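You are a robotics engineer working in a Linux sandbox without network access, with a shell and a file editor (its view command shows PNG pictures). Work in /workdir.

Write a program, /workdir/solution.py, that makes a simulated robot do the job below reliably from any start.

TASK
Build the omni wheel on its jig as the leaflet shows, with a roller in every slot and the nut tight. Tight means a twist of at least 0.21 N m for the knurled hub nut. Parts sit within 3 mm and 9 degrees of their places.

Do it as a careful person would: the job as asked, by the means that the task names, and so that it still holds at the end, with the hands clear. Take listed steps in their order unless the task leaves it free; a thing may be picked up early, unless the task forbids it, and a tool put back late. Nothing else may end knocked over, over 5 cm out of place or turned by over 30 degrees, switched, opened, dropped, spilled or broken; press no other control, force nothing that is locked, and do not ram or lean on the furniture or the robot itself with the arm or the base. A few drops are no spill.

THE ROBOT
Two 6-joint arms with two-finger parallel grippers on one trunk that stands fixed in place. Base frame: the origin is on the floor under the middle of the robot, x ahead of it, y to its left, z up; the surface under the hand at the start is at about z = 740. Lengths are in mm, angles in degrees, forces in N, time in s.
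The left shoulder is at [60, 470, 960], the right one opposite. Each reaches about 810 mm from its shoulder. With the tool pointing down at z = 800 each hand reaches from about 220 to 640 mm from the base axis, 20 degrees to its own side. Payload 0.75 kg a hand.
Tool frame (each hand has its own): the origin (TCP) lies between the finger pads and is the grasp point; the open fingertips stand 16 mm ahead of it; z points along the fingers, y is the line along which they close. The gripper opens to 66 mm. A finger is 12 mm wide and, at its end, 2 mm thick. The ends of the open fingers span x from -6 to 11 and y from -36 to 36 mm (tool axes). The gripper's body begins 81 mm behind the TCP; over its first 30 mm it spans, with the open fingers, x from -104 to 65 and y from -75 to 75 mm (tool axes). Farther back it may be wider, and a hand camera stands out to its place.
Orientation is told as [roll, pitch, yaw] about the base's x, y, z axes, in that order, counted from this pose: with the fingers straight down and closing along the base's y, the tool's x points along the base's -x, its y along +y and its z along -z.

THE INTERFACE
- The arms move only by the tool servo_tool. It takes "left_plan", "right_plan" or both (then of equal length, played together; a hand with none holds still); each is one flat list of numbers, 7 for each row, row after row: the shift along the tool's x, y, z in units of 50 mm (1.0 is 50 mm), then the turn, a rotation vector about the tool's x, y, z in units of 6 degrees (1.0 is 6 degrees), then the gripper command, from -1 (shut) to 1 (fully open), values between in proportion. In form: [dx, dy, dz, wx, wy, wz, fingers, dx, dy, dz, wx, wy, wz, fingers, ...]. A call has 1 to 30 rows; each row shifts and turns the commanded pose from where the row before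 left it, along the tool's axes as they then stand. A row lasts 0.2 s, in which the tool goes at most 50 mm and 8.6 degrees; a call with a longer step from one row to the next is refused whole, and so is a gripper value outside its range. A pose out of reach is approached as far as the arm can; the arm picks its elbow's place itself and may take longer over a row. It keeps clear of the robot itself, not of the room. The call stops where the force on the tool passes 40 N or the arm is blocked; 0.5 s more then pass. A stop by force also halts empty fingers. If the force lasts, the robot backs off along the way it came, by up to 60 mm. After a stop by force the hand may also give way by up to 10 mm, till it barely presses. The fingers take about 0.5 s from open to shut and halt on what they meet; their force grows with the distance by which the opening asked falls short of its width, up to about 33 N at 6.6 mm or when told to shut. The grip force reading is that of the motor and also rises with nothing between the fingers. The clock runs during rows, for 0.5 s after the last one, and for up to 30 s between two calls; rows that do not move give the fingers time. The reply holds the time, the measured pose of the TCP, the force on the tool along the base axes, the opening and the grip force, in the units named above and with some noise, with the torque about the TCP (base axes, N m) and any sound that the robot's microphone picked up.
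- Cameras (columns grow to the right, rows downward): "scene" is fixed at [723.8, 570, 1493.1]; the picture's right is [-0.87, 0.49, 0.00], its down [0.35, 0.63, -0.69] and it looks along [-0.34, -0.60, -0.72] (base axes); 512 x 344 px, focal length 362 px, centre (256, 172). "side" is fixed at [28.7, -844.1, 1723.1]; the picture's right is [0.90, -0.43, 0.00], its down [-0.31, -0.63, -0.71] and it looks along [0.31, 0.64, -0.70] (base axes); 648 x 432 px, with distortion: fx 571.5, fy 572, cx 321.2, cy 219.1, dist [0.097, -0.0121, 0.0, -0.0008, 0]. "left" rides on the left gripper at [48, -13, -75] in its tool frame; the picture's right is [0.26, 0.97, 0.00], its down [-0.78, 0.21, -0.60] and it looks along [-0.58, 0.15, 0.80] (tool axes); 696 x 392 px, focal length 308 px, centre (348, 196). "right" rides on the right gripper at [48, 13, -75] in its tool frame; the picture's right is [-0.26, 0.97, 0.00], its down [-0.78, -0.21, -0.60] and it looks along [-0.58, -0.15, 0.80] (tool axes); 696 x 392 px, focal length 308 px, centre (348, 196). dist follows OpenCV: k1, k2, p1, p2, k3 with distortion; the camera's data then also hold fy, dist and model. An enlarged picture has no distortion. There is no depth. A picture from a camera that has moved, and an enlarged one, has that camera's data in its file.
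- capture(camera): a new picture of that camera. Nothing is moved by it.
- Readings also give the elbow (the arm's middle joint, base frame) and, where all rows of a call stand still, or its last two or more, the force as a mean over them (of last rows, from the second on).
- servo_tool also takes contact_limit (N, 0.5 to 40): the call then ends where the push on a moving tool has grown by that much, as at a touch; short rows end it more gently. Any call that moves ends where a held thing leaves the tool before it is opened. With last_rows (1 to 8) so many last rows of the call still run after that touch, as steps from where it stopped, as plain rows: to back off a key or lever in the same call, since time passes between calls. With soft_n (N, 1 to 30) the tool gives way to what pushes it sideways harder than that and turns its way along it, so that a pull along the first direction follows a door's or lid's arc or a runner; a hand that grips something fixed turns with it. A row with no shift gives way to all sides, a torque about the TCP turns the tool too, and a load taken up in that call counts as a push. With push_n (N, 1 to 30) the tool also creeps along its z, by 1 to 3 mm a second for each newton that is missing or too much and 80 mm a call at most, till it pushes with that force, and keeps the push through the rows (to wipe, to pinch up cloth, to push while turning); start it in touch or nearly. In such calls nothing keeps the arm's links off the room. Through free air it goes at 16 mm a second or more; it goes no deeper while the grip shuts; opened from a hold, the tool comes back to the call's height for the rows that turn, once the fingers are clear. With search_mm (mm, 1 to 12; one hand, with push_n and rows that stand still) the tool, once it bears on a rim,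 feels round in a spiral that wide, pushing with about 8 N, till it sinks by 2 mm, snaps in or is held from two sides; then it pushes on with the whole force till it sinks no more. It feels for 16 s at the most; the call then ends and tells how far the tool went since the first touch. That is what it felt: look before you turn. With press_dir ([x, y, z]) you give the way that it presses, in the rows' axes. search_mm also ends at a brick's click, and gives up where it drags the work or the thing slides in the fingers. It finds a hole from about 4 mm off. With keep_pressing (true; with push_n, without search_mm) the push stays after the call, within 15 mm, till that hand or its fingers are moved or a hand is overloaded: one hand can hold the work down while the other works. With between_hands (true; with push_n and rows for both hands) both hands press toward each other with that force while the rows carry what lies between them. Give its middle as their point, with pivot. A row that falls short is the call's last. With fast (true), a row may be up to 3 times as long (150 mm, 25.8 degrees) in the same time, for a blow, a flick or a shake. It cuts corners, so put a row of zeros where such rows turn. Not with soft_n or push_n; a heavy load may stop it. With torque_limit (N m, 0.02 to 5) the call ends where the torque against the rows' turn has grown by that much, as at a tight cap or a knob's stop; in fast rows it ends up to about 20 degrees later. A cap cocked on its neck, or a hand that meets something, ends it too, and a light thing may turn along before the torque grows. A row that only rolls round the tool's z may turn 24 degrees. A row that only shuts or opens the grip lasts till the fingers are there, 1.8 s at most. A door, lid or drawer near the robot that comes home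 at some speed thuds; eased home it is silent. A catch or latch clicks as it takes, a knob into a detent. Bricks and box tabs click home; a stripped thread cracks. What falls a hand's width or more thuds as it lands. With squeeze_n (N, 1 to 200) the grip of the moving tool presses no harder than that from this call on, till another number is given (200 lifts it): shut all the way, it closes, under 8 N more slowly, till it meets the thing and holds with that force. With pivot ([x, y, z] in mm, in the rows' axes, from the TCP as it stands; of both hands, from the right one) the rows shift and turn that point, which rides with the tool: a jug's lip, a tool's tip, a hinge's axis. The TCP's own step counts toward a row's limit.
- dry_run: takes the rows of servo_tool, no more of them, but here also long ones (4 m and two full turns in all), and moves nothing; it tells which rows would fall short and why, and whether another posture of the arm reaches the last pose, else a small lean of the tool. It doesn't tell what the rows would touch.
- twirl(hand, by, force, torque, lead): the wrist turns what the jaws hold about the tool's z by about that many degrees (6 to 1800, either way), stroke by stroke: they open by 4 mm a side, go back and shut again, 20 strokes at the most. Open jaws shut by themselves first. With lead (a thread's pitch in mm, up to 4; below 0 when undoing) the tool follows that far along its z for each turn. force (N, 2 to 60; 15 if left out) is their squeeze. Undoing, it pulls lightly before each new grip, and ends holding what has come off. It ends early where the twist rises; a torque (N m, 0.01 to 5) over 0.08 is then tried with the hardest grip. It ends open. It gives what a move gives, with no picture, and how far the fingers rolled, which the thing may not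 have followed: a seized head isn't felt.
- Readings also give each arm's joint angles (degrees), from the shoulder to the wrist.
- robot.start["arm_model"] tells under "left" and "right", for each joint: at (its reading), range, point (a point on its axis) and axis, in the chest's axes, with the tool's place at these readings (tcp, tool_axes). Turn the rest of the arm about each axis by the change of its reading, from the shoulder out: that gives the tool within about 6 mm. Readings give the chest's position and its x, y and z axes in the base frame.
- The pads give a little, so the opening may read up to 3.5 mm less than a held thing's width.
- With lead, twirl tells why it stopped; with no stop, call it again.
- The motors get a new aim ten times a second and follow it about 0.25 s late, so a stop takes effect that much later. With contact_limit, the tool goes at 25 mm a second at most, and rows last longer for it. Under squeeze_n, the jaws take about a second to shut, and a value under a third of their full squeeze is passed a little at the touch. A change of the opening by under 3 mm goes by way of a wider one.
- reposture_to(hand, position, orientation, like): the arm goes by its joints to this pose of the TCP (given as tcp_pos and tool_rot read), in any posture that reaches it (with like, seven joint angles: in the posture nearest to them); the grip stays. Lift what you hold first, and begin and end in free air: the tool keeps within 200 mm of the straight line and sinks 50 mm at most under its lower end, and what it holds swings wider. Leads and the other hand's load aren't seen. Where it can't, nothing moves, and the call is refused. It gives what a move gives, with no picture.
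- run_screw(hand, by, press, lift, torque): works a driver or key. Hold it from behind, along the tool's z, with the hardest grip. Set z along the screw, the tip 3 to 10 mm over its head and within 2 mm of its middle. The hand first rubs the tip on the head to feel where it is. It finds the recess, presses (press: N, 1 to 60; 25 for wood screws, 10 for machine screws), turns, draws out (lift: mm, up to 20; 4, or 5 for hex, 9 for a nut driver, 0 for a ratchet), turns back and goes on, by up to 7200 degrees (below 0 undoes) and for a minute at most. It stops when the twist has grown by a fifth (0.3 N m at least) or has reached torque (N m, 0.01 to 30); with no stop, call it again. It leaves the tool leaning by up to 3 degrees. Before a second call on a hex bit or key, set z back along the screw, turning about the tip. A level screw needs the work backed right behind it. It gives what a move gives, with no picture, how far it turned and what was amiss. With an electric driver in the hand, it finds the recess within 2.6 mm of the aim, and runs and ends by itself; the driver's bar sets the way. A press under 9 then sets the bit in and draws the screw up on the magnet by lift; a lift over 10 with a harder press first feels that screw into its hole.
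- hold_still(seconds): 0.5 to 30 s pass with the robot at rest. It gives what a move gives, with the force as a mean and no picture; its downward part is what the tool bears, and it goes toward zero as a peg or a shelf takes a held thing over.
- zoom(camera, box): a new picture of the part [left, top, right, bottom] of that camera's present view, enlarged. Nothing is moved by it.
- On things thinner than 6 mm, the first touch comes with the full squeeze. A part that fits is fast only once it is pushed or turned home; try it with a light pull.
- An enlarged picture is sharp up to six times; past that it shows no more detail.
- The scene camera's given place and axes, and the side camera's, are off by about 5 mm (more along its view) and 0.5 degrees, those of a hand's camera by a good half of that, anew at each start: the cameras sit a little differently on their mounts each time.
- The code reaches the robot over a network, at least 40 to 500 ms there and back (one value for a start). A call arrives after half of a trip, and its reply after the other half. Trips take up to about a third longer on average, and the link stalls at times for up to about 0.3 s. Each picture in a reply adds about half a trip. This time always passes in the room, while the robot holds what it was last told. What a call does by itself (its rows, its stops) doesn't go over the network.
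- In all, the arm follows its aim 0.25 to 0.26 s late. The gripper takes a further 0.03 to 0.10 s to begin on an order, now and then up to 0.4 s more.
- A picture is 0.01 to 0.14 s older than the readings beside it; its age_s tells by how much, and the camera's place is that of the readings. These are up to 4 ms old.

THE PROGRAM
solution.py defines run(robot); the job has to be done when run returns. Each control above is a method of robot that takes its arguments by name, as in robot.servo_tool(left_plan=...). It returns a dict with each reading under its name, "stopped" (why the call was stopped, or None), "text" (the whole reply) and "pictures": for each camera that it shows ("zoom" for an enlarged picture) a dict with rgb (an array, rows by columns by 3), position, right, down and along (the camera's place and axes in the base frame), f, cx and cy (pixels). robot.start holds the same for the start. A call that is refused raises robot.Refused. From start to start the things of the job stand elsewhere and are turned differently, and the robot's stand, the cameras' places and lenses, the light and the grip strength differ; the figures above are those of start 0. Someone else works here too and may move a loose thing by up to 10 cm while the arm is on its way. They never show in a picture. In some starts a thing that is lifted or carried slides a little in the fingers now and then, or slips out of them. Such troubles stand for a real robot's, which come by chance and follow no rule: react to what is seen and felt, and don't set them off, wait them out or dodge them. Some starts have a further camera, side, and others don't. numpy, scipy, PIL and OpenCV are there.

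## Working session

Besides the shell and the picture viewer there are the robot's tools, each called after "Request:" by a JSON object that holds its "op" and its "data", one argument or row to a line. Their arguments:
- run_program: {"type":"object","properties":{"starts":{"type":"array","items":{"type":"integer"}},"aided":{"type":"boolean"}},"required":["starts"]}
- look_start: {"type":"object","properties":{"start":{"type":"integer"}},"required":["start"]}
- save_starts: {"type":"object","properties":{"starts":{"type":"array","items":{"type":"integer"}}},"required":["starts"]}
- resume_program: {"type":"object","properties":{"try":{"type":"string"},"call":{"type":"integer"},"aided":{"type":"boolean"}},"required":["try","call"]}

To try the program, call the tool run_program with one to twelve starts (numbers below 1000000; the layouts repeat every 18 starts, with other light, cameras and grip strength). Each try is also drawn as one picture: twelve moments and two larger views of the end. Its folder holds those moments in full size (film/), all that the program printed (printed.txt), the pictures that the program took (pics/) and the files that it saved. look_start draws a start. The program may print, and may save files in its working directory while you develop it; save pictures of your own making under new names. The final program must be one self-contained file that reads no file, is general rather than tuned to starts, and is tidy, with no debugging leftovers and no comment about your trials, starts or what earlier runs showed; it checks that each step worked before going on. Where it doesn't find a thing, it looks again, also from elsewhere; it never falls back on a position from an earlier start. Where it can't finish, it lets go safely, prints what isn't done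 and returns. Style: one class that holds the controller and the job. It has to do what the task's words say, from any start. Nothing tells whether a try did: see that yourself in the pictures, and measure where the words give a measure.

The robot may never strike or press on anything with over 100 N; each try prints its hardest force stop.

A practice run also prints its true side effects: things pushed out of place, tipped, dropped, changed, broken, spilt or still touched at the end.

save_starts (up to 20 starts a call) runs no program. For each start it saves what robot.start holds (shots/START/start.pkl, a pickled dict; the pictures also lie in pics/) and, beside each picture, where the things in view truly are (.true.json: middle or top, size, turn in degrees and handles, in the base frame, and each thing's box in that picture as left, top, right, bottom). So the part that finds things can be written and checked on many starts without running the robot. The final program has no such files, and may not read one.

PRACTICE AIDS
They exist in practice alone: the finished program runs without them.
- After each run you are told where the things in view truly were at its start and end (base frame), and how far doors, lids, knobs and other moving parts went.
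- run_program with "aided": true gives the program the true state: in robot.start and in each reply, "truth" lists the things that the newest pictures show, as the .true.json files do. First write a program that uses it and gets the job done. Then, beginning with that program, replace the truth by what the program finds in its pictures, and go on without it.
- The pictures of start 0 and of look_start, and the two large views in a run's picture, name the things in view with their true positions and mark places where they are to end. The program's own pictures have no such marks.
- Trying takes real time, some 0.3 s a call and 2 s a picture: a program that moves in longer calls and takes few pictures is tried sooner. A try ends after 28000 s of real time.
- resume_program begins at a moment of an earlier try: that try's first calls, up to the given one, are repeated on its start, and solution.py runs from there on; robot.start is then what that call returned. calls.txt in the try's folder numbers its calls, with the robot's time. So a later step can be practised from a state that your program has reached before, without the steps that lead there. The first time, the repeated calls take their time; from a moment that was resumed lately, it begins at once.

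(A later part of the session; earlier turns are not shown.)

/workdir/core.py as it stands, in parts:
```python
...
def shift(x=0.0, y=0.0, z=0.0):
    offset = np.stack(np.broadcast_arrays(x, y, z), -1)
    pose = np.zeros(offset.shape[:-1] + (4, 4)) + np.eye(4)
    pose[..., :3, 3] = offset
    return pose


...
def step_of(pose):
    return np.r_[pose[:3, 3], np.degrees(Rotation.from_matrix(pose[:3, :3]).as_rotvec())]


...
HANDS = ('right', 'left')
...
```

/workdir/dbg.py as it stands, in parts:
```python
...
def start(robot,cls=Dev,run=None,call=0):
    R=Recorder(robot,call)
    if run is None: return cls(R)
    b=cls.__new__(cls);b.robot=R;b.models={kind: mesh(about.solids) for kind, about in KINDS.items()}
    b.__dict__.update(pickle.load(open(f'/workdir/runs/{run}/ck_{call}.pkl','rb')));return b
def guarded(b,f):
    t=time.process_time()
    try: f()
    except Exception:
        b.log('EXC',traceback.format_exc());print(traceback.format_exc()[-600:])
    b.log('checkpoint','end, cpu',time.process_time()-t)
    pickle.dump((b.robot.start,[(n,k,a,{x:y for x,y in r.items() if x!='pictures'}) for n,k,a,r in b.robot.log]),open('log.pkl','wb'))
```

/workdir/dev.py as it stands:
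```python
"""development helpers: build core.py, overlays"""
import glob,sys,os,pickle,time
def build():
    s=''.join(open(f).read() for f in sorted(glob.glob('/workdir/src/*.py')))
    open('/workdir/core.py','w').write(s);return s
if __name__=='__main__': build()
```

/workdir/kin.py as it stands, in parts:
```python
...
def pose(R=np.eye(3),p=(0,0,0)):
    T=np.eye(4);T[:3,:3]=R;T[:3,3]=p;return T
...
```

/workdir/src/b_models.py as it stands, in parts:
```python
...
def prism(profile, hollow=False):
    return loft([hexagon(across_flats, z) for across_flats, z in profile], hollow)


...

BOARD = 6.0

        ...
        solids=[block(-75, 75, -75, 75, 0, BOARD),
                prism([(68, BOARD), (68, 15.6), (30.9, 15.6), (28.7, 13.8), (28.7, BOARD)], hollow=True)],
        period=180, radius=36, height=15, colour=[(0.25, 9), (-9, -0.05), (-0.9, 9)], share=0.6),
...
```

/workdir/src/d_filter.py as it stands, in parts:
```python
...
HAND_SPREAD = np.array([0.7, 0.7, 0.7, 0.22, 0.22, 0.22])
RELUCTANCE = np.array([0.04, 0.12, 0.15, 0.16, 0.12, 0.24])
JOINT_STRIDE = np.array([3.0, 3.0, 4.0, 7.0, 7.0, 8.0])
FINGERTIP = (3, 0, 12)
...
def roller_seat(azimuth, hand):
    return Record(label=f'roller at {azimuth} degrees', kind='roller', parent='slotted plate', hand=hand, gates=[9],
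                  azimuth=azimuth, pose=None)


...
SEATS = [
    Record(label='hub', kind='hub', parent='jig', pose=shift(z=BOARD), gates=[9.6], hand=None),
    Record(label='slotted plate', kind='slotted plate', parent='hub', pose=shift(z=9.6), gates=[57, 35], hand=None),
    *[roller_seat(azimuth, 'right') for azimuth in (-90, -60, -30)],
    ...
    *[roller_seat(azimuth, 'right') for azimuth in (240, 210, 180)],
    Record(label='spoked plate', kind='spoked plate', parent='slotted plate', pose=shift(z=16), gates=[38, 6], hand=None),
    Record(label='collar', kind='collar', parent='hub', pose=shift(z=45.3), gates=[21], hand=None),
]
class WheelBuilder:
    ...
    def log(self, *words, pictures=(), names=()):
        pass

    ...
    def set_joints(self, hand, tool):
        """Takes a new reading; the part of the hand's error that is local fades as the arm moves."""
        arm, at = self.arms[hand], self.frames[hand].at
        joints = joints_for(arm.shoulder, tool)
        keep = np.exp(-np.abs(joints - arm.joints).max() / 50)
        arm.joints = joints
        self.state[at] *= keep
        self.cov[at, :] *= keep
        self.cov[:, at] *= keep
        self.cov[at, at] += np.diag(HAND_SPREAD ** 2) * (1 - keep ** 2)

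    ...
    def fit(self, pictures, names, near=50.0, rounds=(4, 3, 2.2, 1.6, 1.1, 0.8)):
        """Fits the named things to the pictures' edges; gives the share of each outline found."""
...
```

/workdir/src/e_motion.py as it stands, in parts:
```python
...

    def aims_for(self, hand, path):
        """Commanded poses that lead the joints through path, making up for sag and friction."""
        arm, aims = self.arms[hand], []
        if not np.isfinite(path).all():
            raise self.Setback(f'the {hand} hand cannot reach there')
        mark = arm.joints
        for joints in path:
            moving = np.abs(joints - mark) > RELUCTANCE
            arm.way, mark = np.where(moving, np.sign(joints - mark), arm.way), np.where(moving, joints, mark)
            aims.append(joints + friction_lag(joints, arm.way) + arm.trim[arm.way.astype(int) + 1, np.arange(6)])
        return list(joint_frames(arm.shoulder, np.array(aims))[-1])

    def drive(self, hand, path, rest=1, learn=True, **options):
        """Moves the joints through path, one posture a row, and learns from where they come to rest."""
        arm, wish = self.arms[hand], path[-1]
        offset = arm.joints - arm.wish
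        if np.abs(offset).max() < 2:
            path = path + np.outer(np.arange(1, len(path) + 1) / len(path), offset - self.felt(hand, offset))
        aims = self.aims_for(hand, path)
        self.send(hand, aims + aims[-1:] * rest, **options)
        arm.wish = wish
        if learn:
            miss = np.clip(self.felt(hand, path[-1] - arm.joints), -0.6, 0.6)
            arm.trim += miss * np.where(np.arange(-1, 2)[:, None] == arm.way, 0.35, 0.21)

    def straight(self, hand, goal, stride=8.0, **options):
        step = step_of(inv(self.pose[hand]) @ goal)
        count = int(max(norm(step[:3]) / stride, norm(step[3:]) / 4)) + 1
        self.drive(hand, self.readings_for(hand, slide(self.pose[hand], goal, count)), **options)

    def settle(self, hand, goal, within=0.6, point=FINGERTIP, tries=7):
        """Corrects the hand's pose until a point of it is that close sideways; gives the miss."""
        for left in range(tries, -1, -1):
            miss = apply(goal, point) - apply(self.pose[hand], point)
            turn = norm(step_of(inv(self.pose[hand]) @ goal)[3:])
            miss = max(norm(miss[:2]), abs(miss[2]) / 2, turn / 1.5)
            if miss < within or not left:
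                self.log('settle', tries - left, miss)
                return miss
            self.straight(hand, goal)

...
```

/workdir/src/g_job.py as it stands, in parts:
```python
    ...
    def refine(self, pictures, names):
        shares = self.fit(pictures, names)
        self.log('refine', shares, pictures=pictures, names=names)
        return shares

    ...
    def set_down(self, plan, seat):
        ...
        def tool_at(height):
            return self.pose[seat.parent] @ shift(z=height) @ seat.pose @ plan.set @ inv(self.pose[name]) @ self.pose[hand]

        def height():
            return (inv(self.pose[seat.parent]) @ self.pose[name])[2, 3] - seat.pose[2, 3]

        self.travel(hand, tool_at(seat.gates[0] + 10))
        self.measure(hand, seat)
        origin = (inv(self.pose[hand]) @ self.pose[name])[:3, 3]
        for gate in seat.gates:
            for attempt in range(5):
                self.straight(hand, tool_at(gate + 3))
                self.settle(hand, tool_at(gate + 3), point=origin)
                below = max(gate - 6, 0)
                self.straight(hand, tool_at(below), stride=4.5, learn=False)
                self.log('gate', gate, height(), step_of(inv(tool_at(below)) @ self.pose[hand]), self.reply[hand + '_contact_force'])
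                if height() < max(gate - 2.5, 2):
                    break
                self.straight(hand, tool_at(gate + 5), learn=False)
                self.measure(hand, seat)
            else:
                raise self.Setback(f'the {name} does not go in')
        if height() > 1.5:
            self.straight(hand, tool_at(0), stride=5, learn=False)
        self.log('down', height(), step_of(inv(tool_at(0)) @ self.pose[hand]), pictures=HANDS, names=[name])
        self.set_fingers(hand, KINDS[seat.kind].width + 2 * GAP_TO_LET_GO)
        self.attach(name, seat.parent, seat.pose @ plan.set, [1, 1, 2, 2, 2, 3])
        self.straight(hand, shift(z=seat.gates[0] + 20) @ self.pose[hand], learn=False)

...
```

View /workdir/v/a.png

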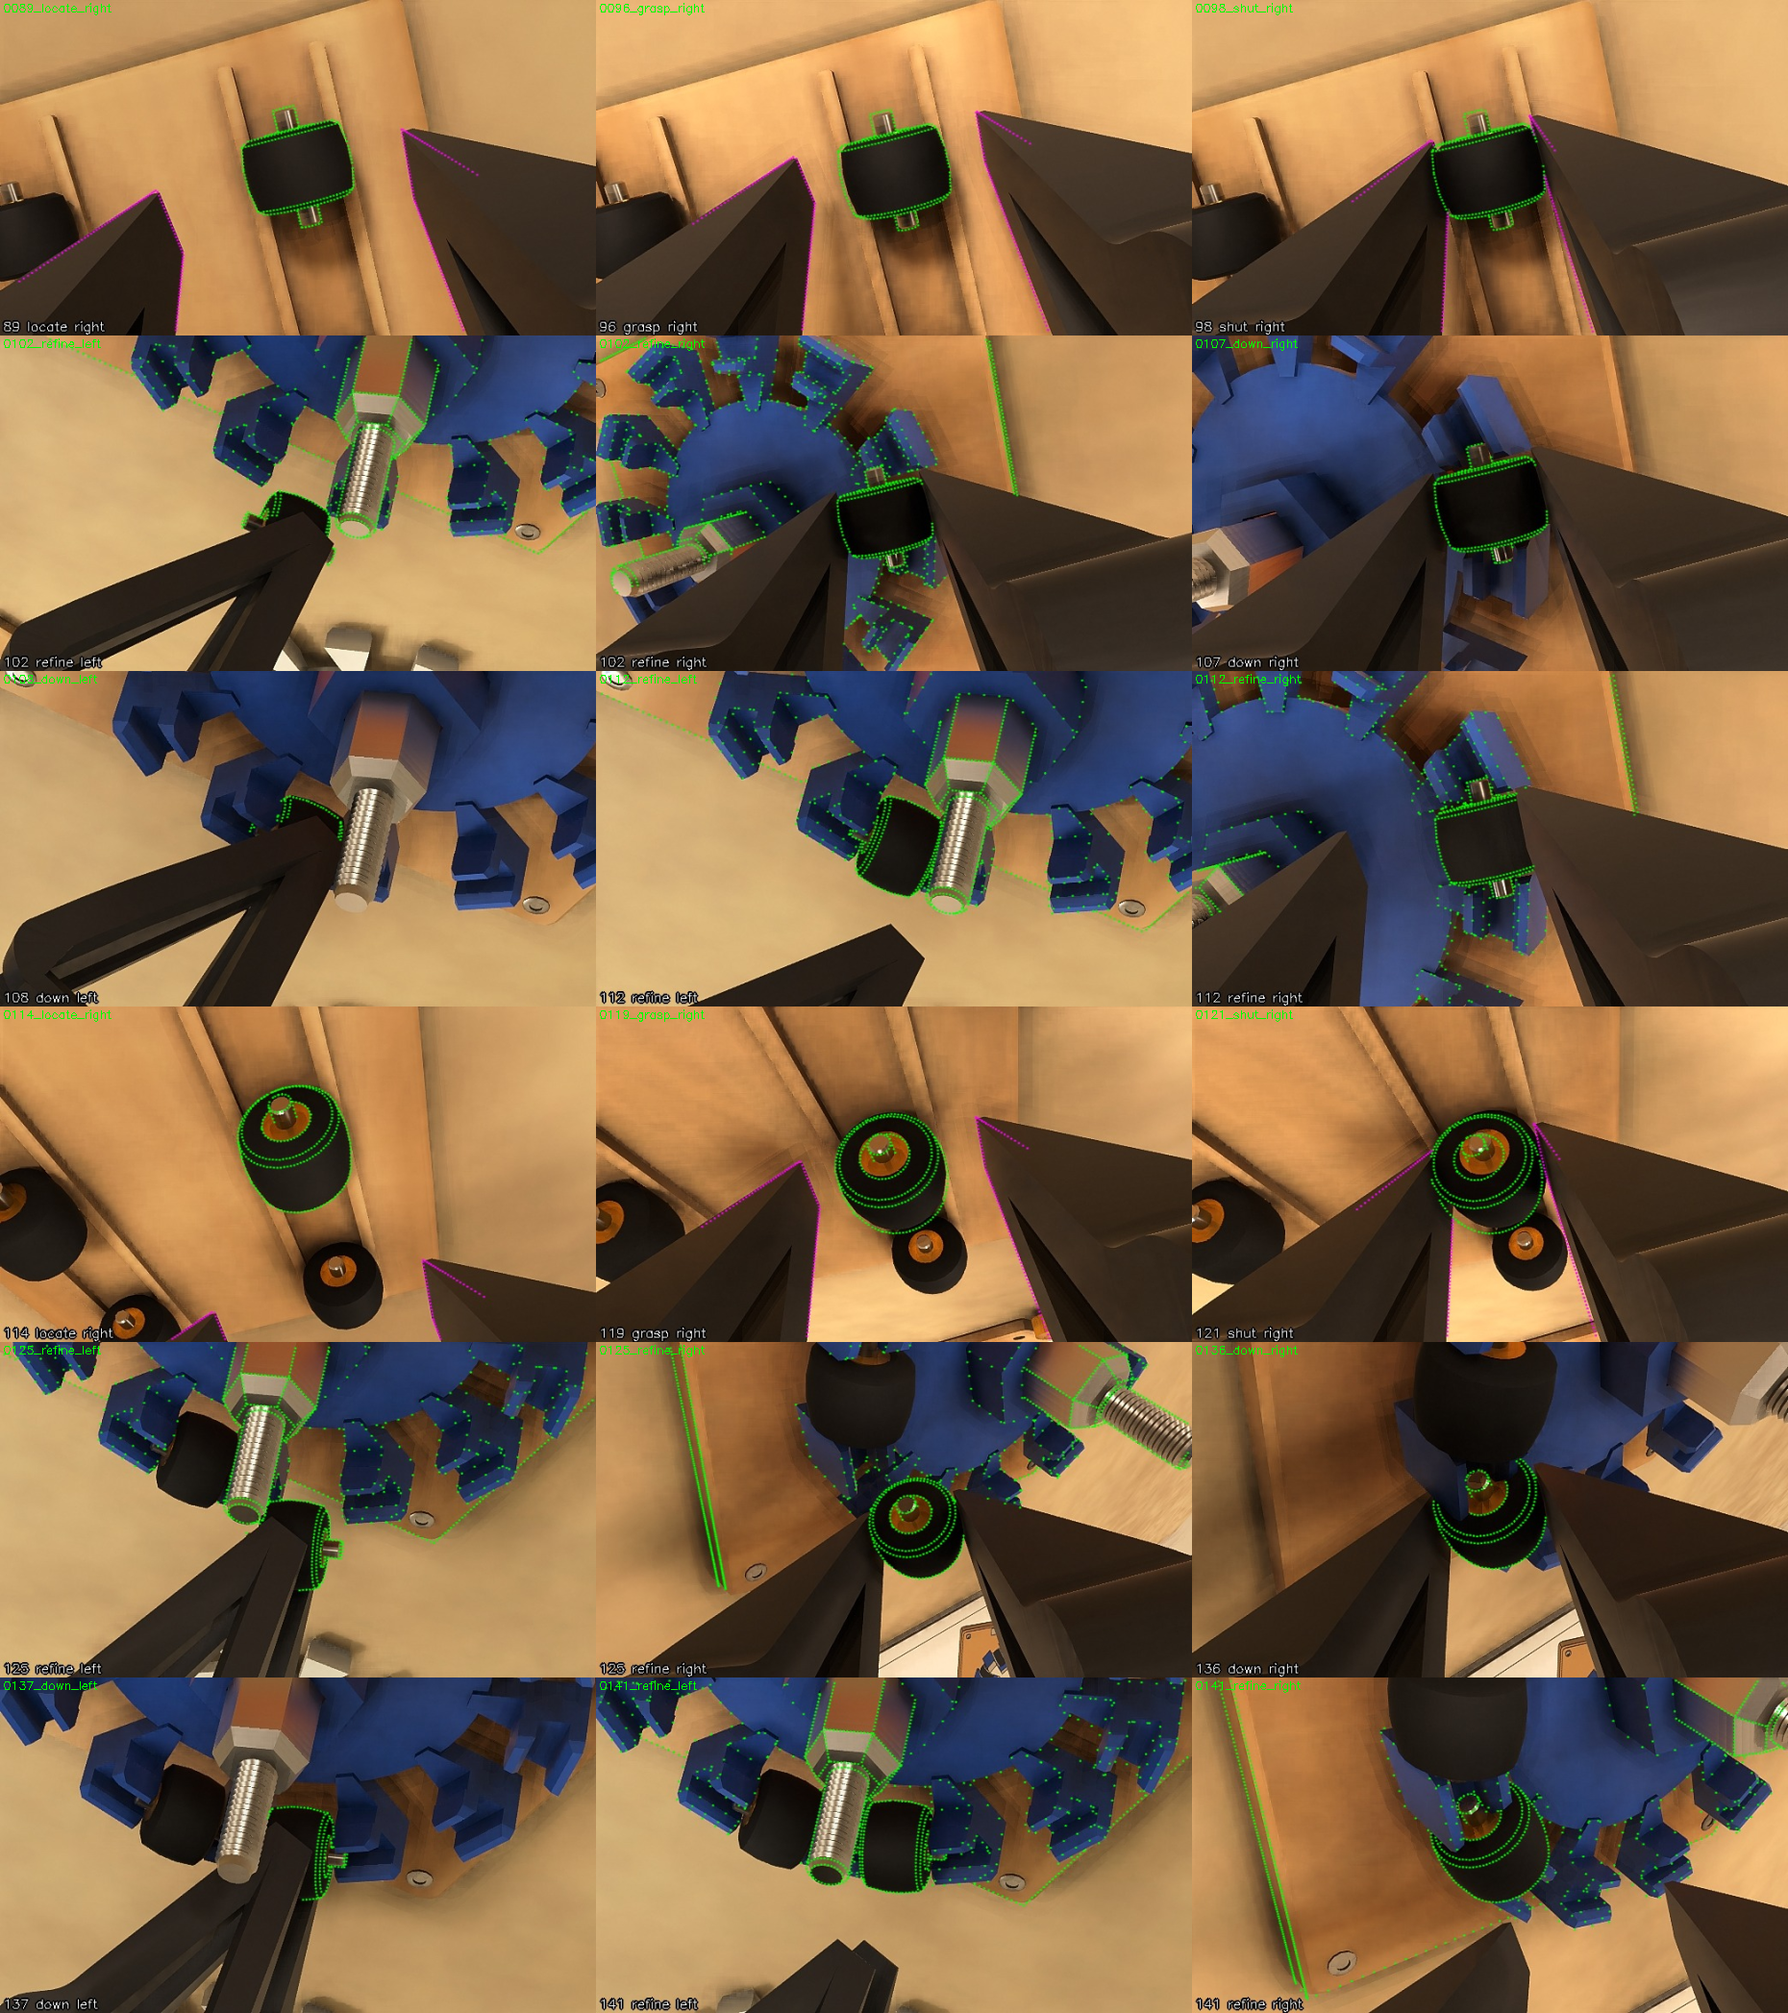

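```bash
cd /workdir && python3 - <<'EOF'
s=open('src/b_models.py').read()
s=s.replace("BOARD = 6.0","BOARD = 7.7").replace("prism([(68, BOARD), (68, 15.6), (30.9, 15.6), (28.7, 13.8), (28.7, BOARD)], hollow=True)","prism([(68, BOARD), (68, 17.3), (30.9, 17.3), (28.7, 15.5), (28.7, BOARD)], hollow=True)")
open('src/b_models.py','w').write(s)
s=open('src/d_filter.py').read()
s=s.replace("pose=shift(z=BOARD), gates=[9.6]","pose=shift(z=9), gates=[8.3]").replace("pose=shift(z=9.6), gates=[57, 35]","pose=shift(z=10), gates=[56.5, 35]").replace("gates=[9],","gates=[11],")
s=s.replace("keep = np.exp(-np.abs(joints - arm.joints).max() / 50)","turned = np.abs(joints - arm.joints).max()\n        keep = np.exp(-turned / 50 - 0.04 * min(turned / 0.5, 1))")
s=s.replace("RELUCTANCE = np.array([0.04, 0.12, 0.15, 0.16, 0.12, 0.24])","RELUCTANCE = np.array([0.04, 0.12, 0.15, 0.16, 0.12, 0.24])\nKEENNESS = np.array([0.025, 0.03, 0.05, 0.08, 0.06, 0.12])")
open('src/d_filter.py','w').write(s)
s=open('src/e_motion.py').read()
s=s.replace("def aims_for(self, hand, path):","def aims_for(self, hand, path, least=RELUCTANCE):").replace("moving = np.abs(joints - mark) > RELUCTANCE","moving = np.abs(joints - mark) > least")
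s=s.replace("def drive(self, hand, path, rest=1, learn=True, **options):","def drive(self, hand, path, rest=1, learn=True, least=RELUCTANCE, **options):").replace("aims = self.aims_for(hand, path)","aims = self.aims_for(hand, path, least)")
s=s.replace("                return miss\n            self.straight(hand, goal)","                return miss\n            self.straight(hand, goal, least=KEENNESS)")
open('src/e_motion.py','w').write(s)
s=open('src/g_job.py').read()
s=s.replace('''        shares = self.fit(pictures, names)
        self.log('refine', shares, pictures=pictures, names=names)
''','''        was = {hand: inv(self.pose['jig']) @ self.pose[hand] for hand in HANDS}
        shares = self.fit(pictures, names)
        self.log('refine', shares, pictures=pictures, names=names)
        for hand in HANDS:
            self.log('jump', hand, step_of(inv(was[hand]) @ inv(self.pose['jig']) @ self.pose[hand]), self.arms[hand].way, self.state[self.frames[hand].at])
''')
s=s.replace('''        if height() > 1.5:
            self.straight(hand, tool_at(0), stride=5, learn=False)
''','''        if height() > 1.5:
            self.straight(hand, tool_at(0), stride=5, learn=False)
        if height() > 1.5:
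            self.straight(hand, tool_at(-min(height(), 4)), stride=5, learn=False)
''')
s=s.replace("self.settle(hand, tool_at(gate + 3), point=origin)","self.settle(hand, tool_at(gate + 3), seat.within, origin)")
open('src/g_job.py','w').write(s)
s=open('src/d_filter.py').read()
s=s.replace("gates=[11],","gates=[11], within=0.9,").replace("gates=[8.3],","gates=[8.3], within=0.6,").replace("gates=[56.5, 35],","gates=[56.5, 35], within=1.0,").replace("gates=[38, 6],","gates=[40.5, 6], within=1.0,").replace("gates=[21],","gates=[21], within=0.6,").replace("pose=shift(z=45.3)","pose=shift(z=45.5)")
open('src/d_filter.py','w').write(s)
EOF
python3 dev.py; cat > solution.py <<'EOF'
import sys;sys.path.insert(0,'/workdir')
from dbg import *
def run(robot):
    b=start(robot);b.extra=False
    guarded(b,b.build)
EOF
```

```text
(no output)
```

Request:
{"op": "run_program", "data": {
  "starts": [0,2,9],
  "aided": true
}}

```text
start 0: the program ran to its end; ended at 258 s after 119 calls; force stops 0; side effects: none; picture: runs/015_start0/film.png
truly, at the start (base frame, mm): hexagon hub middle [530.0, -151.0, 773.0], turned -61.0 degrees; slotted plate middle [632.0, 239.0, 748.0], turned -87.0 degrees; spoked plate middle [648.0, -215.0, 750.0], turned -104.0 degrees; clamp collar middle [387.0, 38.0, 744.0], turned -128.0 degrees; rubber roller middle [393.0, 314.0, 756.0], turned -130.0 degrees; rubber roller middle [363.0, 277.0, 756.0], turned -130.0 degrees; rubber roller middle [332.0, 240.0, 756.0], turned -130.0 degrees; rubber roller middle [437.0, 278.0, 756.0], turned -130.0 degrees; rubber roller middle [406.0, 241.0, 756.0], turned -130.0 degrees; rubber roller middle [375.0, 204.0, 756.0], turned -130.0 degrees; rubber roller middle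 [445.0, -241.0, 756.0], turned -116.0 degrees; rubber roller middle [424.0, -285.0, 756.0], turned -116.0 degrees; rubber roller middle [403.0, -328.0, 756.0], turned -116.0 degrees; rubber roller middle [495.0, -266.0, 756.0], turned -116.0 degrees; rubber roller middle [474.0, -309.0, 756.0], turned -116.0 degrees; rubber roller middle [454.0, -352.0, 756.0], turned -116.0 degrees
truly, at the end (base frame, mm): hexagon hub middle [565.0, 0.0, 782.0], turned -30.0 degrees; slotted plate middle [565.0, 0.0, 767.0], turned -150.0 degrees; spoked plate middle [648.0, -215.0, 750.0], turned -104.0 degrees; clamp collar middle [387.0, 38.0, 744.0], turned -128.0 degrees; rubber roller middle [393.0, 314.0, 756.0], turned -130.0 degrees; rubber roller middle [363.0, 277.0, 756.0], turned -130.0 degrees; rubber roller middle [332.0, 240.0, 756.0], turned -130.0 degrees; rubber roller middle [437.0, 278.0, 756.0], turned -130.0 degrees; rubber roller middle [406.0, 241.0, 756.0], turned -130.0 degrees; rubber roller middle [375.0, 204.0, 756.0], turned -130.0 degrees; rubber roller middle [441.0, -242.0, 756.0], turned -116.0 degrees; rubber roller middle [591.0, -45.0, 771.0], turned -152.0 degrees; rubber roller middle [566.0, -52.0, 771.0], turned -1.0 degrees; rubber roller middle [493.0, -267.0, 756.0], turned -116.0 degrees; rubber roller middle [473.0, -310.0, 756.0], turned -116.0 degrees; rubber roller middle [611.0, -27.0, 771.0], turned -120.0 degrees
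Traceback (most recent call last):
  File "/workdir/dbg.py", line 45, in guarded
    try: f()
         ~^^
  File "/workdir/core.py", line 1174, in build
    self.mount(seat)
    ~~~~~~~~~~^^^^^^
  File "/workdir/core.py", line 1159, in mount
    plan = self.take(seat)
  File "/workdir/core.py", line 1067, in take
    plan = self.choose(seat)
  File "/workdir/core.py", line 1063, in choose
    raise self.Setback(f'no {seat.kind} can be reached')
core.Setback: no roller can be reached

start 2: the program ran to its end; ended at 183 s after 70 calls; force stops 0; side effects: none; picture: runs/015_start2/film.png
truly, at the start (base frame, mm): hexagon hub middle [441.0, -31.0, 773.0], turned -80.0 degrees; slotted plate middle [631.0, 217.0, 748.0], turned -84.0 degrees; spoked plate middle [643.0, -184.0, 750.0], turned -97.0 degrees; clamp collar middle [415.0, 30.0, 744.0], turned -108.0 degrees; rubber roller middle [431.0, 313.0, 756.0], turned -109.0 degrees; rubber roller middle [416.0, 267.0, 756.0], turned -109.0 degrees; rubber roller middle [401.0, 222.0, 756.0], turned -109.0 degrees; rubber roller middle [484.0, 295.0, 756.0], turned -109.0 degrees; rubber roller middle [469.0, 249.0, 756.0], turned -109.0 degrees; rubber roller middle [454.0, 204.0, 756.0], turned -109.0 degrees; rubber roller middle [391.0, -257.0, 756.0], turned -67.0 degrees; rubber roller middle [410.0, -301.0, 756.0], turned -67.0 degrees; rubber roller middle [428.0, -345.0, 756.0], turned -67.0 degrees; rubber roller middle [442.0, -235.0, 756.0], turned -67.0 degrees; rubber roller middle [461.0, -279.0, 756.0], turned -67.0 degrees; rubber roller middle [480.0, -323.0, 756.0], turned -67.0 degrees
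truly, at the end (base frame, mm): hexagon hub middle [565.0, 0.0, 782.0], turned -90.0 degrees; slotted plate middle [565.0, 0.0, 767.0], turned -150.0 degrees; spoked plate middle [643.0, -184.0, 750.0], turned -97.0 degrees; clamp collar middle [415.0, 30.0, 744.0], turned -108.0 degrees; rubber roller middle [431.0, 313.0, 756.0], turned -109.0 degrees; rubber roller middle [416.0, 267.0, 756.0], turned -109.0 degrees; rubber roller middle [401.0, 222.0, 756.0], turned -109.0 degrees; rubber roller middle [484.0, 295.0, 756.0], turned -109.0 degrees; rubber roller middle [469.0, 249.0, 756.0], turned -109.0 degrees; rubber roller middle [454.0, 204.0, 756.0], turned -109.0 degrees; rubber roller middle [391.0, -257.0, 756.0], turned -67.0 degrees; rubber roller middle [410.0, -301.0, 756.0], turned -67.0 degrees; rubber roller middle [428.0, -345.0, 756.0], turned -67.0 degrees; rubber roller middle [442.0, -235.0, 756.0], turned -67.0 degrees; rubber roller middle [461.0, -279.0, 756.0], turned -67.0 degrees; rubber roller middle [480.0, -323.0, 756.0], turned -67.0 degrees
Traceback (most recent call last):
  File "/workdir/dbg.py", line 45, in guarded
    try: f()
         ~^^
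  File "/workdir/core.py", line 1174, in build
    self.mount(seat)
    ~~~~~~~~~~^^^^^^
  File "/workdir/core.py", line 1159, in mount
    plan = self.take(seat)
  File "/workdir/core.py", line 1077, in take
    raise self.Setback(f'the {name} is no longer where it was')
core.Setback: the roller 3 is no longer where it was

start 9: the program ran to its end; ended at 234 s after 102 calls; force stops 0; side effects: none; picture: runs/015_start9/film.png
truly, at the start (base frame, mm): hexagon hub middle [445.0, -134.0, 773.0], turned -99.0 degrees; slotted plate middle [630.0, 224.0, 748.0], turned -69.0 degrees; spoked plate middle [621.0, -146.0, 750.0], turned -83.0 degrees; clamp collar middle [524.0, 92.0, 744.0], turned -101.0 degrees; rubber roller middle [443.0, 348.0, 756.0], turned -112.0 degrees; rubber roller middle [425.0, 304.0, 756.0], turned -112.0 degrees; rubber roller middle [407.0, 260.0, 756.0], turned -112.0 degrees; rubber roller middle [495.0, 327.0, 756.0], turned -112.0 degrees; rubber roller middle [477.0, 283.0, 756.0], turned -112.0 degrees; rubber roller middle [459.0, 238.0, 756.0], turned -112.0 degrees; rubber roller middle [451.0, -225.0, 756.0], turned -106.0 degrees; rubber roller middle [438.0, -271.0, 756.0], turned -106.0 degrees; rubber roller middle [425.0, -317.0, 756.0], turned -106.0 degrees; rubber roller middle [505.0, -240.0, 756.0], turned -106.0 degrees; rubber roller middle [492.0, -286.0, 756.0], turned -106.0 degrees; rubber roller middle [479.0, -332.0, 756.0], turned -106.0 degrees
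truly, at the end (base frame, mm): hexagon hub middle [565.0, 0.0, 782.0], turned -30.0 degrees; slotted plate middle [565.0, 1.0, 767.0], turned -30.0 degrees; spoked plate middle [621.0, -146.0, 750.0], turned -83.0 degrees; clamp collar middle [524.0, 92.0, 744.0], turned -101.0 degrees; rubber roller middle [443.0, 348.0, 756.0], turned -112.0 degrees; rubber roller middle [425.0, 304.0, 756.0], turned -112.0 degrees; rubber roller middle [407.0, 260.0, 756.0], turned -112.0 degrees; rubber roller middle [495.0, 327.0, 756.0], turned -112.0 degrees; rubber roller middle [477.0, 283.0, 756.0], turned -112.0 degrees; rubber roller middle [459.0, 238.0, 756.0], turned -112.0 degrees; rubber roller middle [450.0, -224.0, 756.0], turned -106.0 degrees; rubber roller middle [591.0, -44.0, 771.0], turned -151.0 degrees; rubber roller middle [566.0, -52.0, 771.0], turned -180.0 degrees; rubber roller middle [504.0, -240.0, 756.0], turned -106.0 degrees; rubber roller middle [491.0, -286.0, 756.0], turned -106.0 degrees; rubber roller middle [477.0, -332.0, 756.0], turned -106.0 degrees
Traceback (most recent call last):
  File "/workdir/dbg.py", line 45, in guarded
    try: f()
         ~^^
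  File "/workdir/core.py", line 1174, in build
    self.mount(seat)
    ~~~~~~~~~~^^^^^^
  File "/workdir/core.py", line 1159, in mount
    plan = self.take(seat)
  File "/workdir/core.py", line 1067, in take
    plan = self.choose(seat)
  File "/workdir/core.py", line 1063, in choose
    raise self.Setback(f'no {seat.kind} can be reached')
core.Setback: no roller can be reached
```

```bash
cd /workdir; for r in runs/015*; do echo $r; grep -E "checkpoint|seated|EXC|Setback|gate|down" $r/log.txt | cut -c1-110 | tail -22; done
```

```text
runs/015_start0
37 checkpoint slotted plate
49 gate 56.50 51.08 [-0.15 -0.15 -0.52 0.33 -0.57 0.12] [0.90 -2.30 2.20]
51 gate 35 29.83 [-0.25 0.19 -0.76 0.34 -0.58 0.03] [-0.40 1.50 2.60]
52 down 0.59 [-0.09 -0.39 -0.60 0.44 -0.39 -0.05]
56 seated slotted plate [0.39 0.55 -0.06 -0.10 0.11 -0.14]
56 checkpoint roller at -90 degrees
70 gate 11 3.11 [-1.29 1.81 1.15 0.20 -0.15 -0.22] [-2.90 -2.70 0.90]
71 down 0.38 [2.04 -0.34 0.36 0.63 0.48 -0.23]
75 seated roller 4 [-2.30 -0.47 -0.39 0.59 -0.20 0.70]
75 checkpoint roller at -60 degrees
92 gate 11 7.32 [-2.29 0.85 -1.12 0.08 0.01 -0.04] [-2.40 -0.90 3.10]
94 down -0.38 [-0.80 -0.34 0.83 -0.08 -0.00 -0.05]
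98 seated roller 2 [1.32 -0.03 -0.23 0.81 0.03 -0.45]
98 checkpoint roller at -30 degrees
114 gate 11 2.63 [1.95 0.93 1.36 0.01 0.70 0.17] [-8.60 -5.20 3.60]
115 down -1.55 [1.51 0.45 0.67 0.06 0.58 0.24]
119 seated roller 5 [-0.41 -0.56 -0.28 -0.60 -0.11 -0.36]
119 checkpoint roller at 0 degrees
119 EXC Traceback (most recent call last):
    raise self.Setback(f'no {seat.kind} can be reached')
core.Setback: no roller can be reached
119 checkpoint end, cpu 63.86
runs/015_start2
18 checkpoint hub
35 gate 8.30 2.20 [-0.46 0.89 0.54 0.04 -0.66 -0.03] [-4.30 4.80 1.10]
36 down 0.50 [-0.95 0.18 0.17 0.10 -0.66 0.05]
40 seated hub [0.49 0.02 -0.03 0.28 -0.40 0.11]
40 checkpoint slotted plate
60 gate 56.50 49.72 [1.40 -0.21 -0.08 -0.12 0.35 0.13] [-3.80 4.50 0.70]
62 gate 35 27.50 [1.71 0.43 0.56 0.10 0.46 0.15] [-2.80 3.70 2.20]
63 down -0.01 [0.16 0.34 -0.17 0.03 0.46 -0.08]
67 seated slotted plate [-0.26 0.14 -0.09 -0.11 0.03 0.13]
67 checkpoint roller at -90 degrees
70 EXC Traceback (most recent call last):
    raise self.Setback(f'the {name} is no longer where it was')
core.Setback: the roller 3 is no longer where it was
70 checkpoint end, cpu 45.91
runs/015_start9
18 checkpoint hub
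34 gate 8.30 2.92 [-0.10 0.74 -0.70 -0.30 -0.04 -0.15] [-2.50 -3.40 2.70]
36 down 0.23 [-0.49 -0.04 0.09 -0.57 0.04 0.26]
40 seated hub [-0.05 -0.11 0.13 -0.39 -0.79 -0.10]
40 checkpoint slotted plate
52 gate 56.50 50.14 [0.46 0.26 0.05 0.35 0.14 -0.01] [0.50 0.20 2.20]
56 gate 35 28.07 [0.43 -0.35 0.76 0.63 0.52 -0.04] [-5.20 5.60 2.30]
57 down 0.71 [-0.23 -0.29 -0.76 0.06 0.18 0.23]
61 seated slotted plate [-0.25 0.58 -0.12 -0.21 0.17 -0.24]
61 checkpoint roller at -90 degrees
75 gate 11 6.25 [-0.54 0.23 -1.10 -0.58 0.54 -0.58] [-6.80 -5.90 3.20]
76 down 0.65 [-0.36 -0.11 -0.61 -0.62 0.57 -0.67]
80 seated roller 4 [0.69 -0.09 -0.22 -0.25 0.25 0.38]
80 checkpoint roller at -60 degrees
97 gate 11 2.09 [1.53 -1.11 2.18 0.43 -0.02 0.30] [-7.20 -4.30 2.30]
98 down -1.63 [0.92 -0.52 1.23 0.38 -0.06 0.38]
102 seated roller 2 [0.18 0.27 -0.37 0.39 -0.36 -0.79]
102 checkpoint roller at -30 degrees
102 EXC Traceback (most recent call last):
    raise self.Setback(f'no {seat.kind} can be reached')
core.Setback: no roller can be reached
102 checkpoint end, cpu 53.49
```

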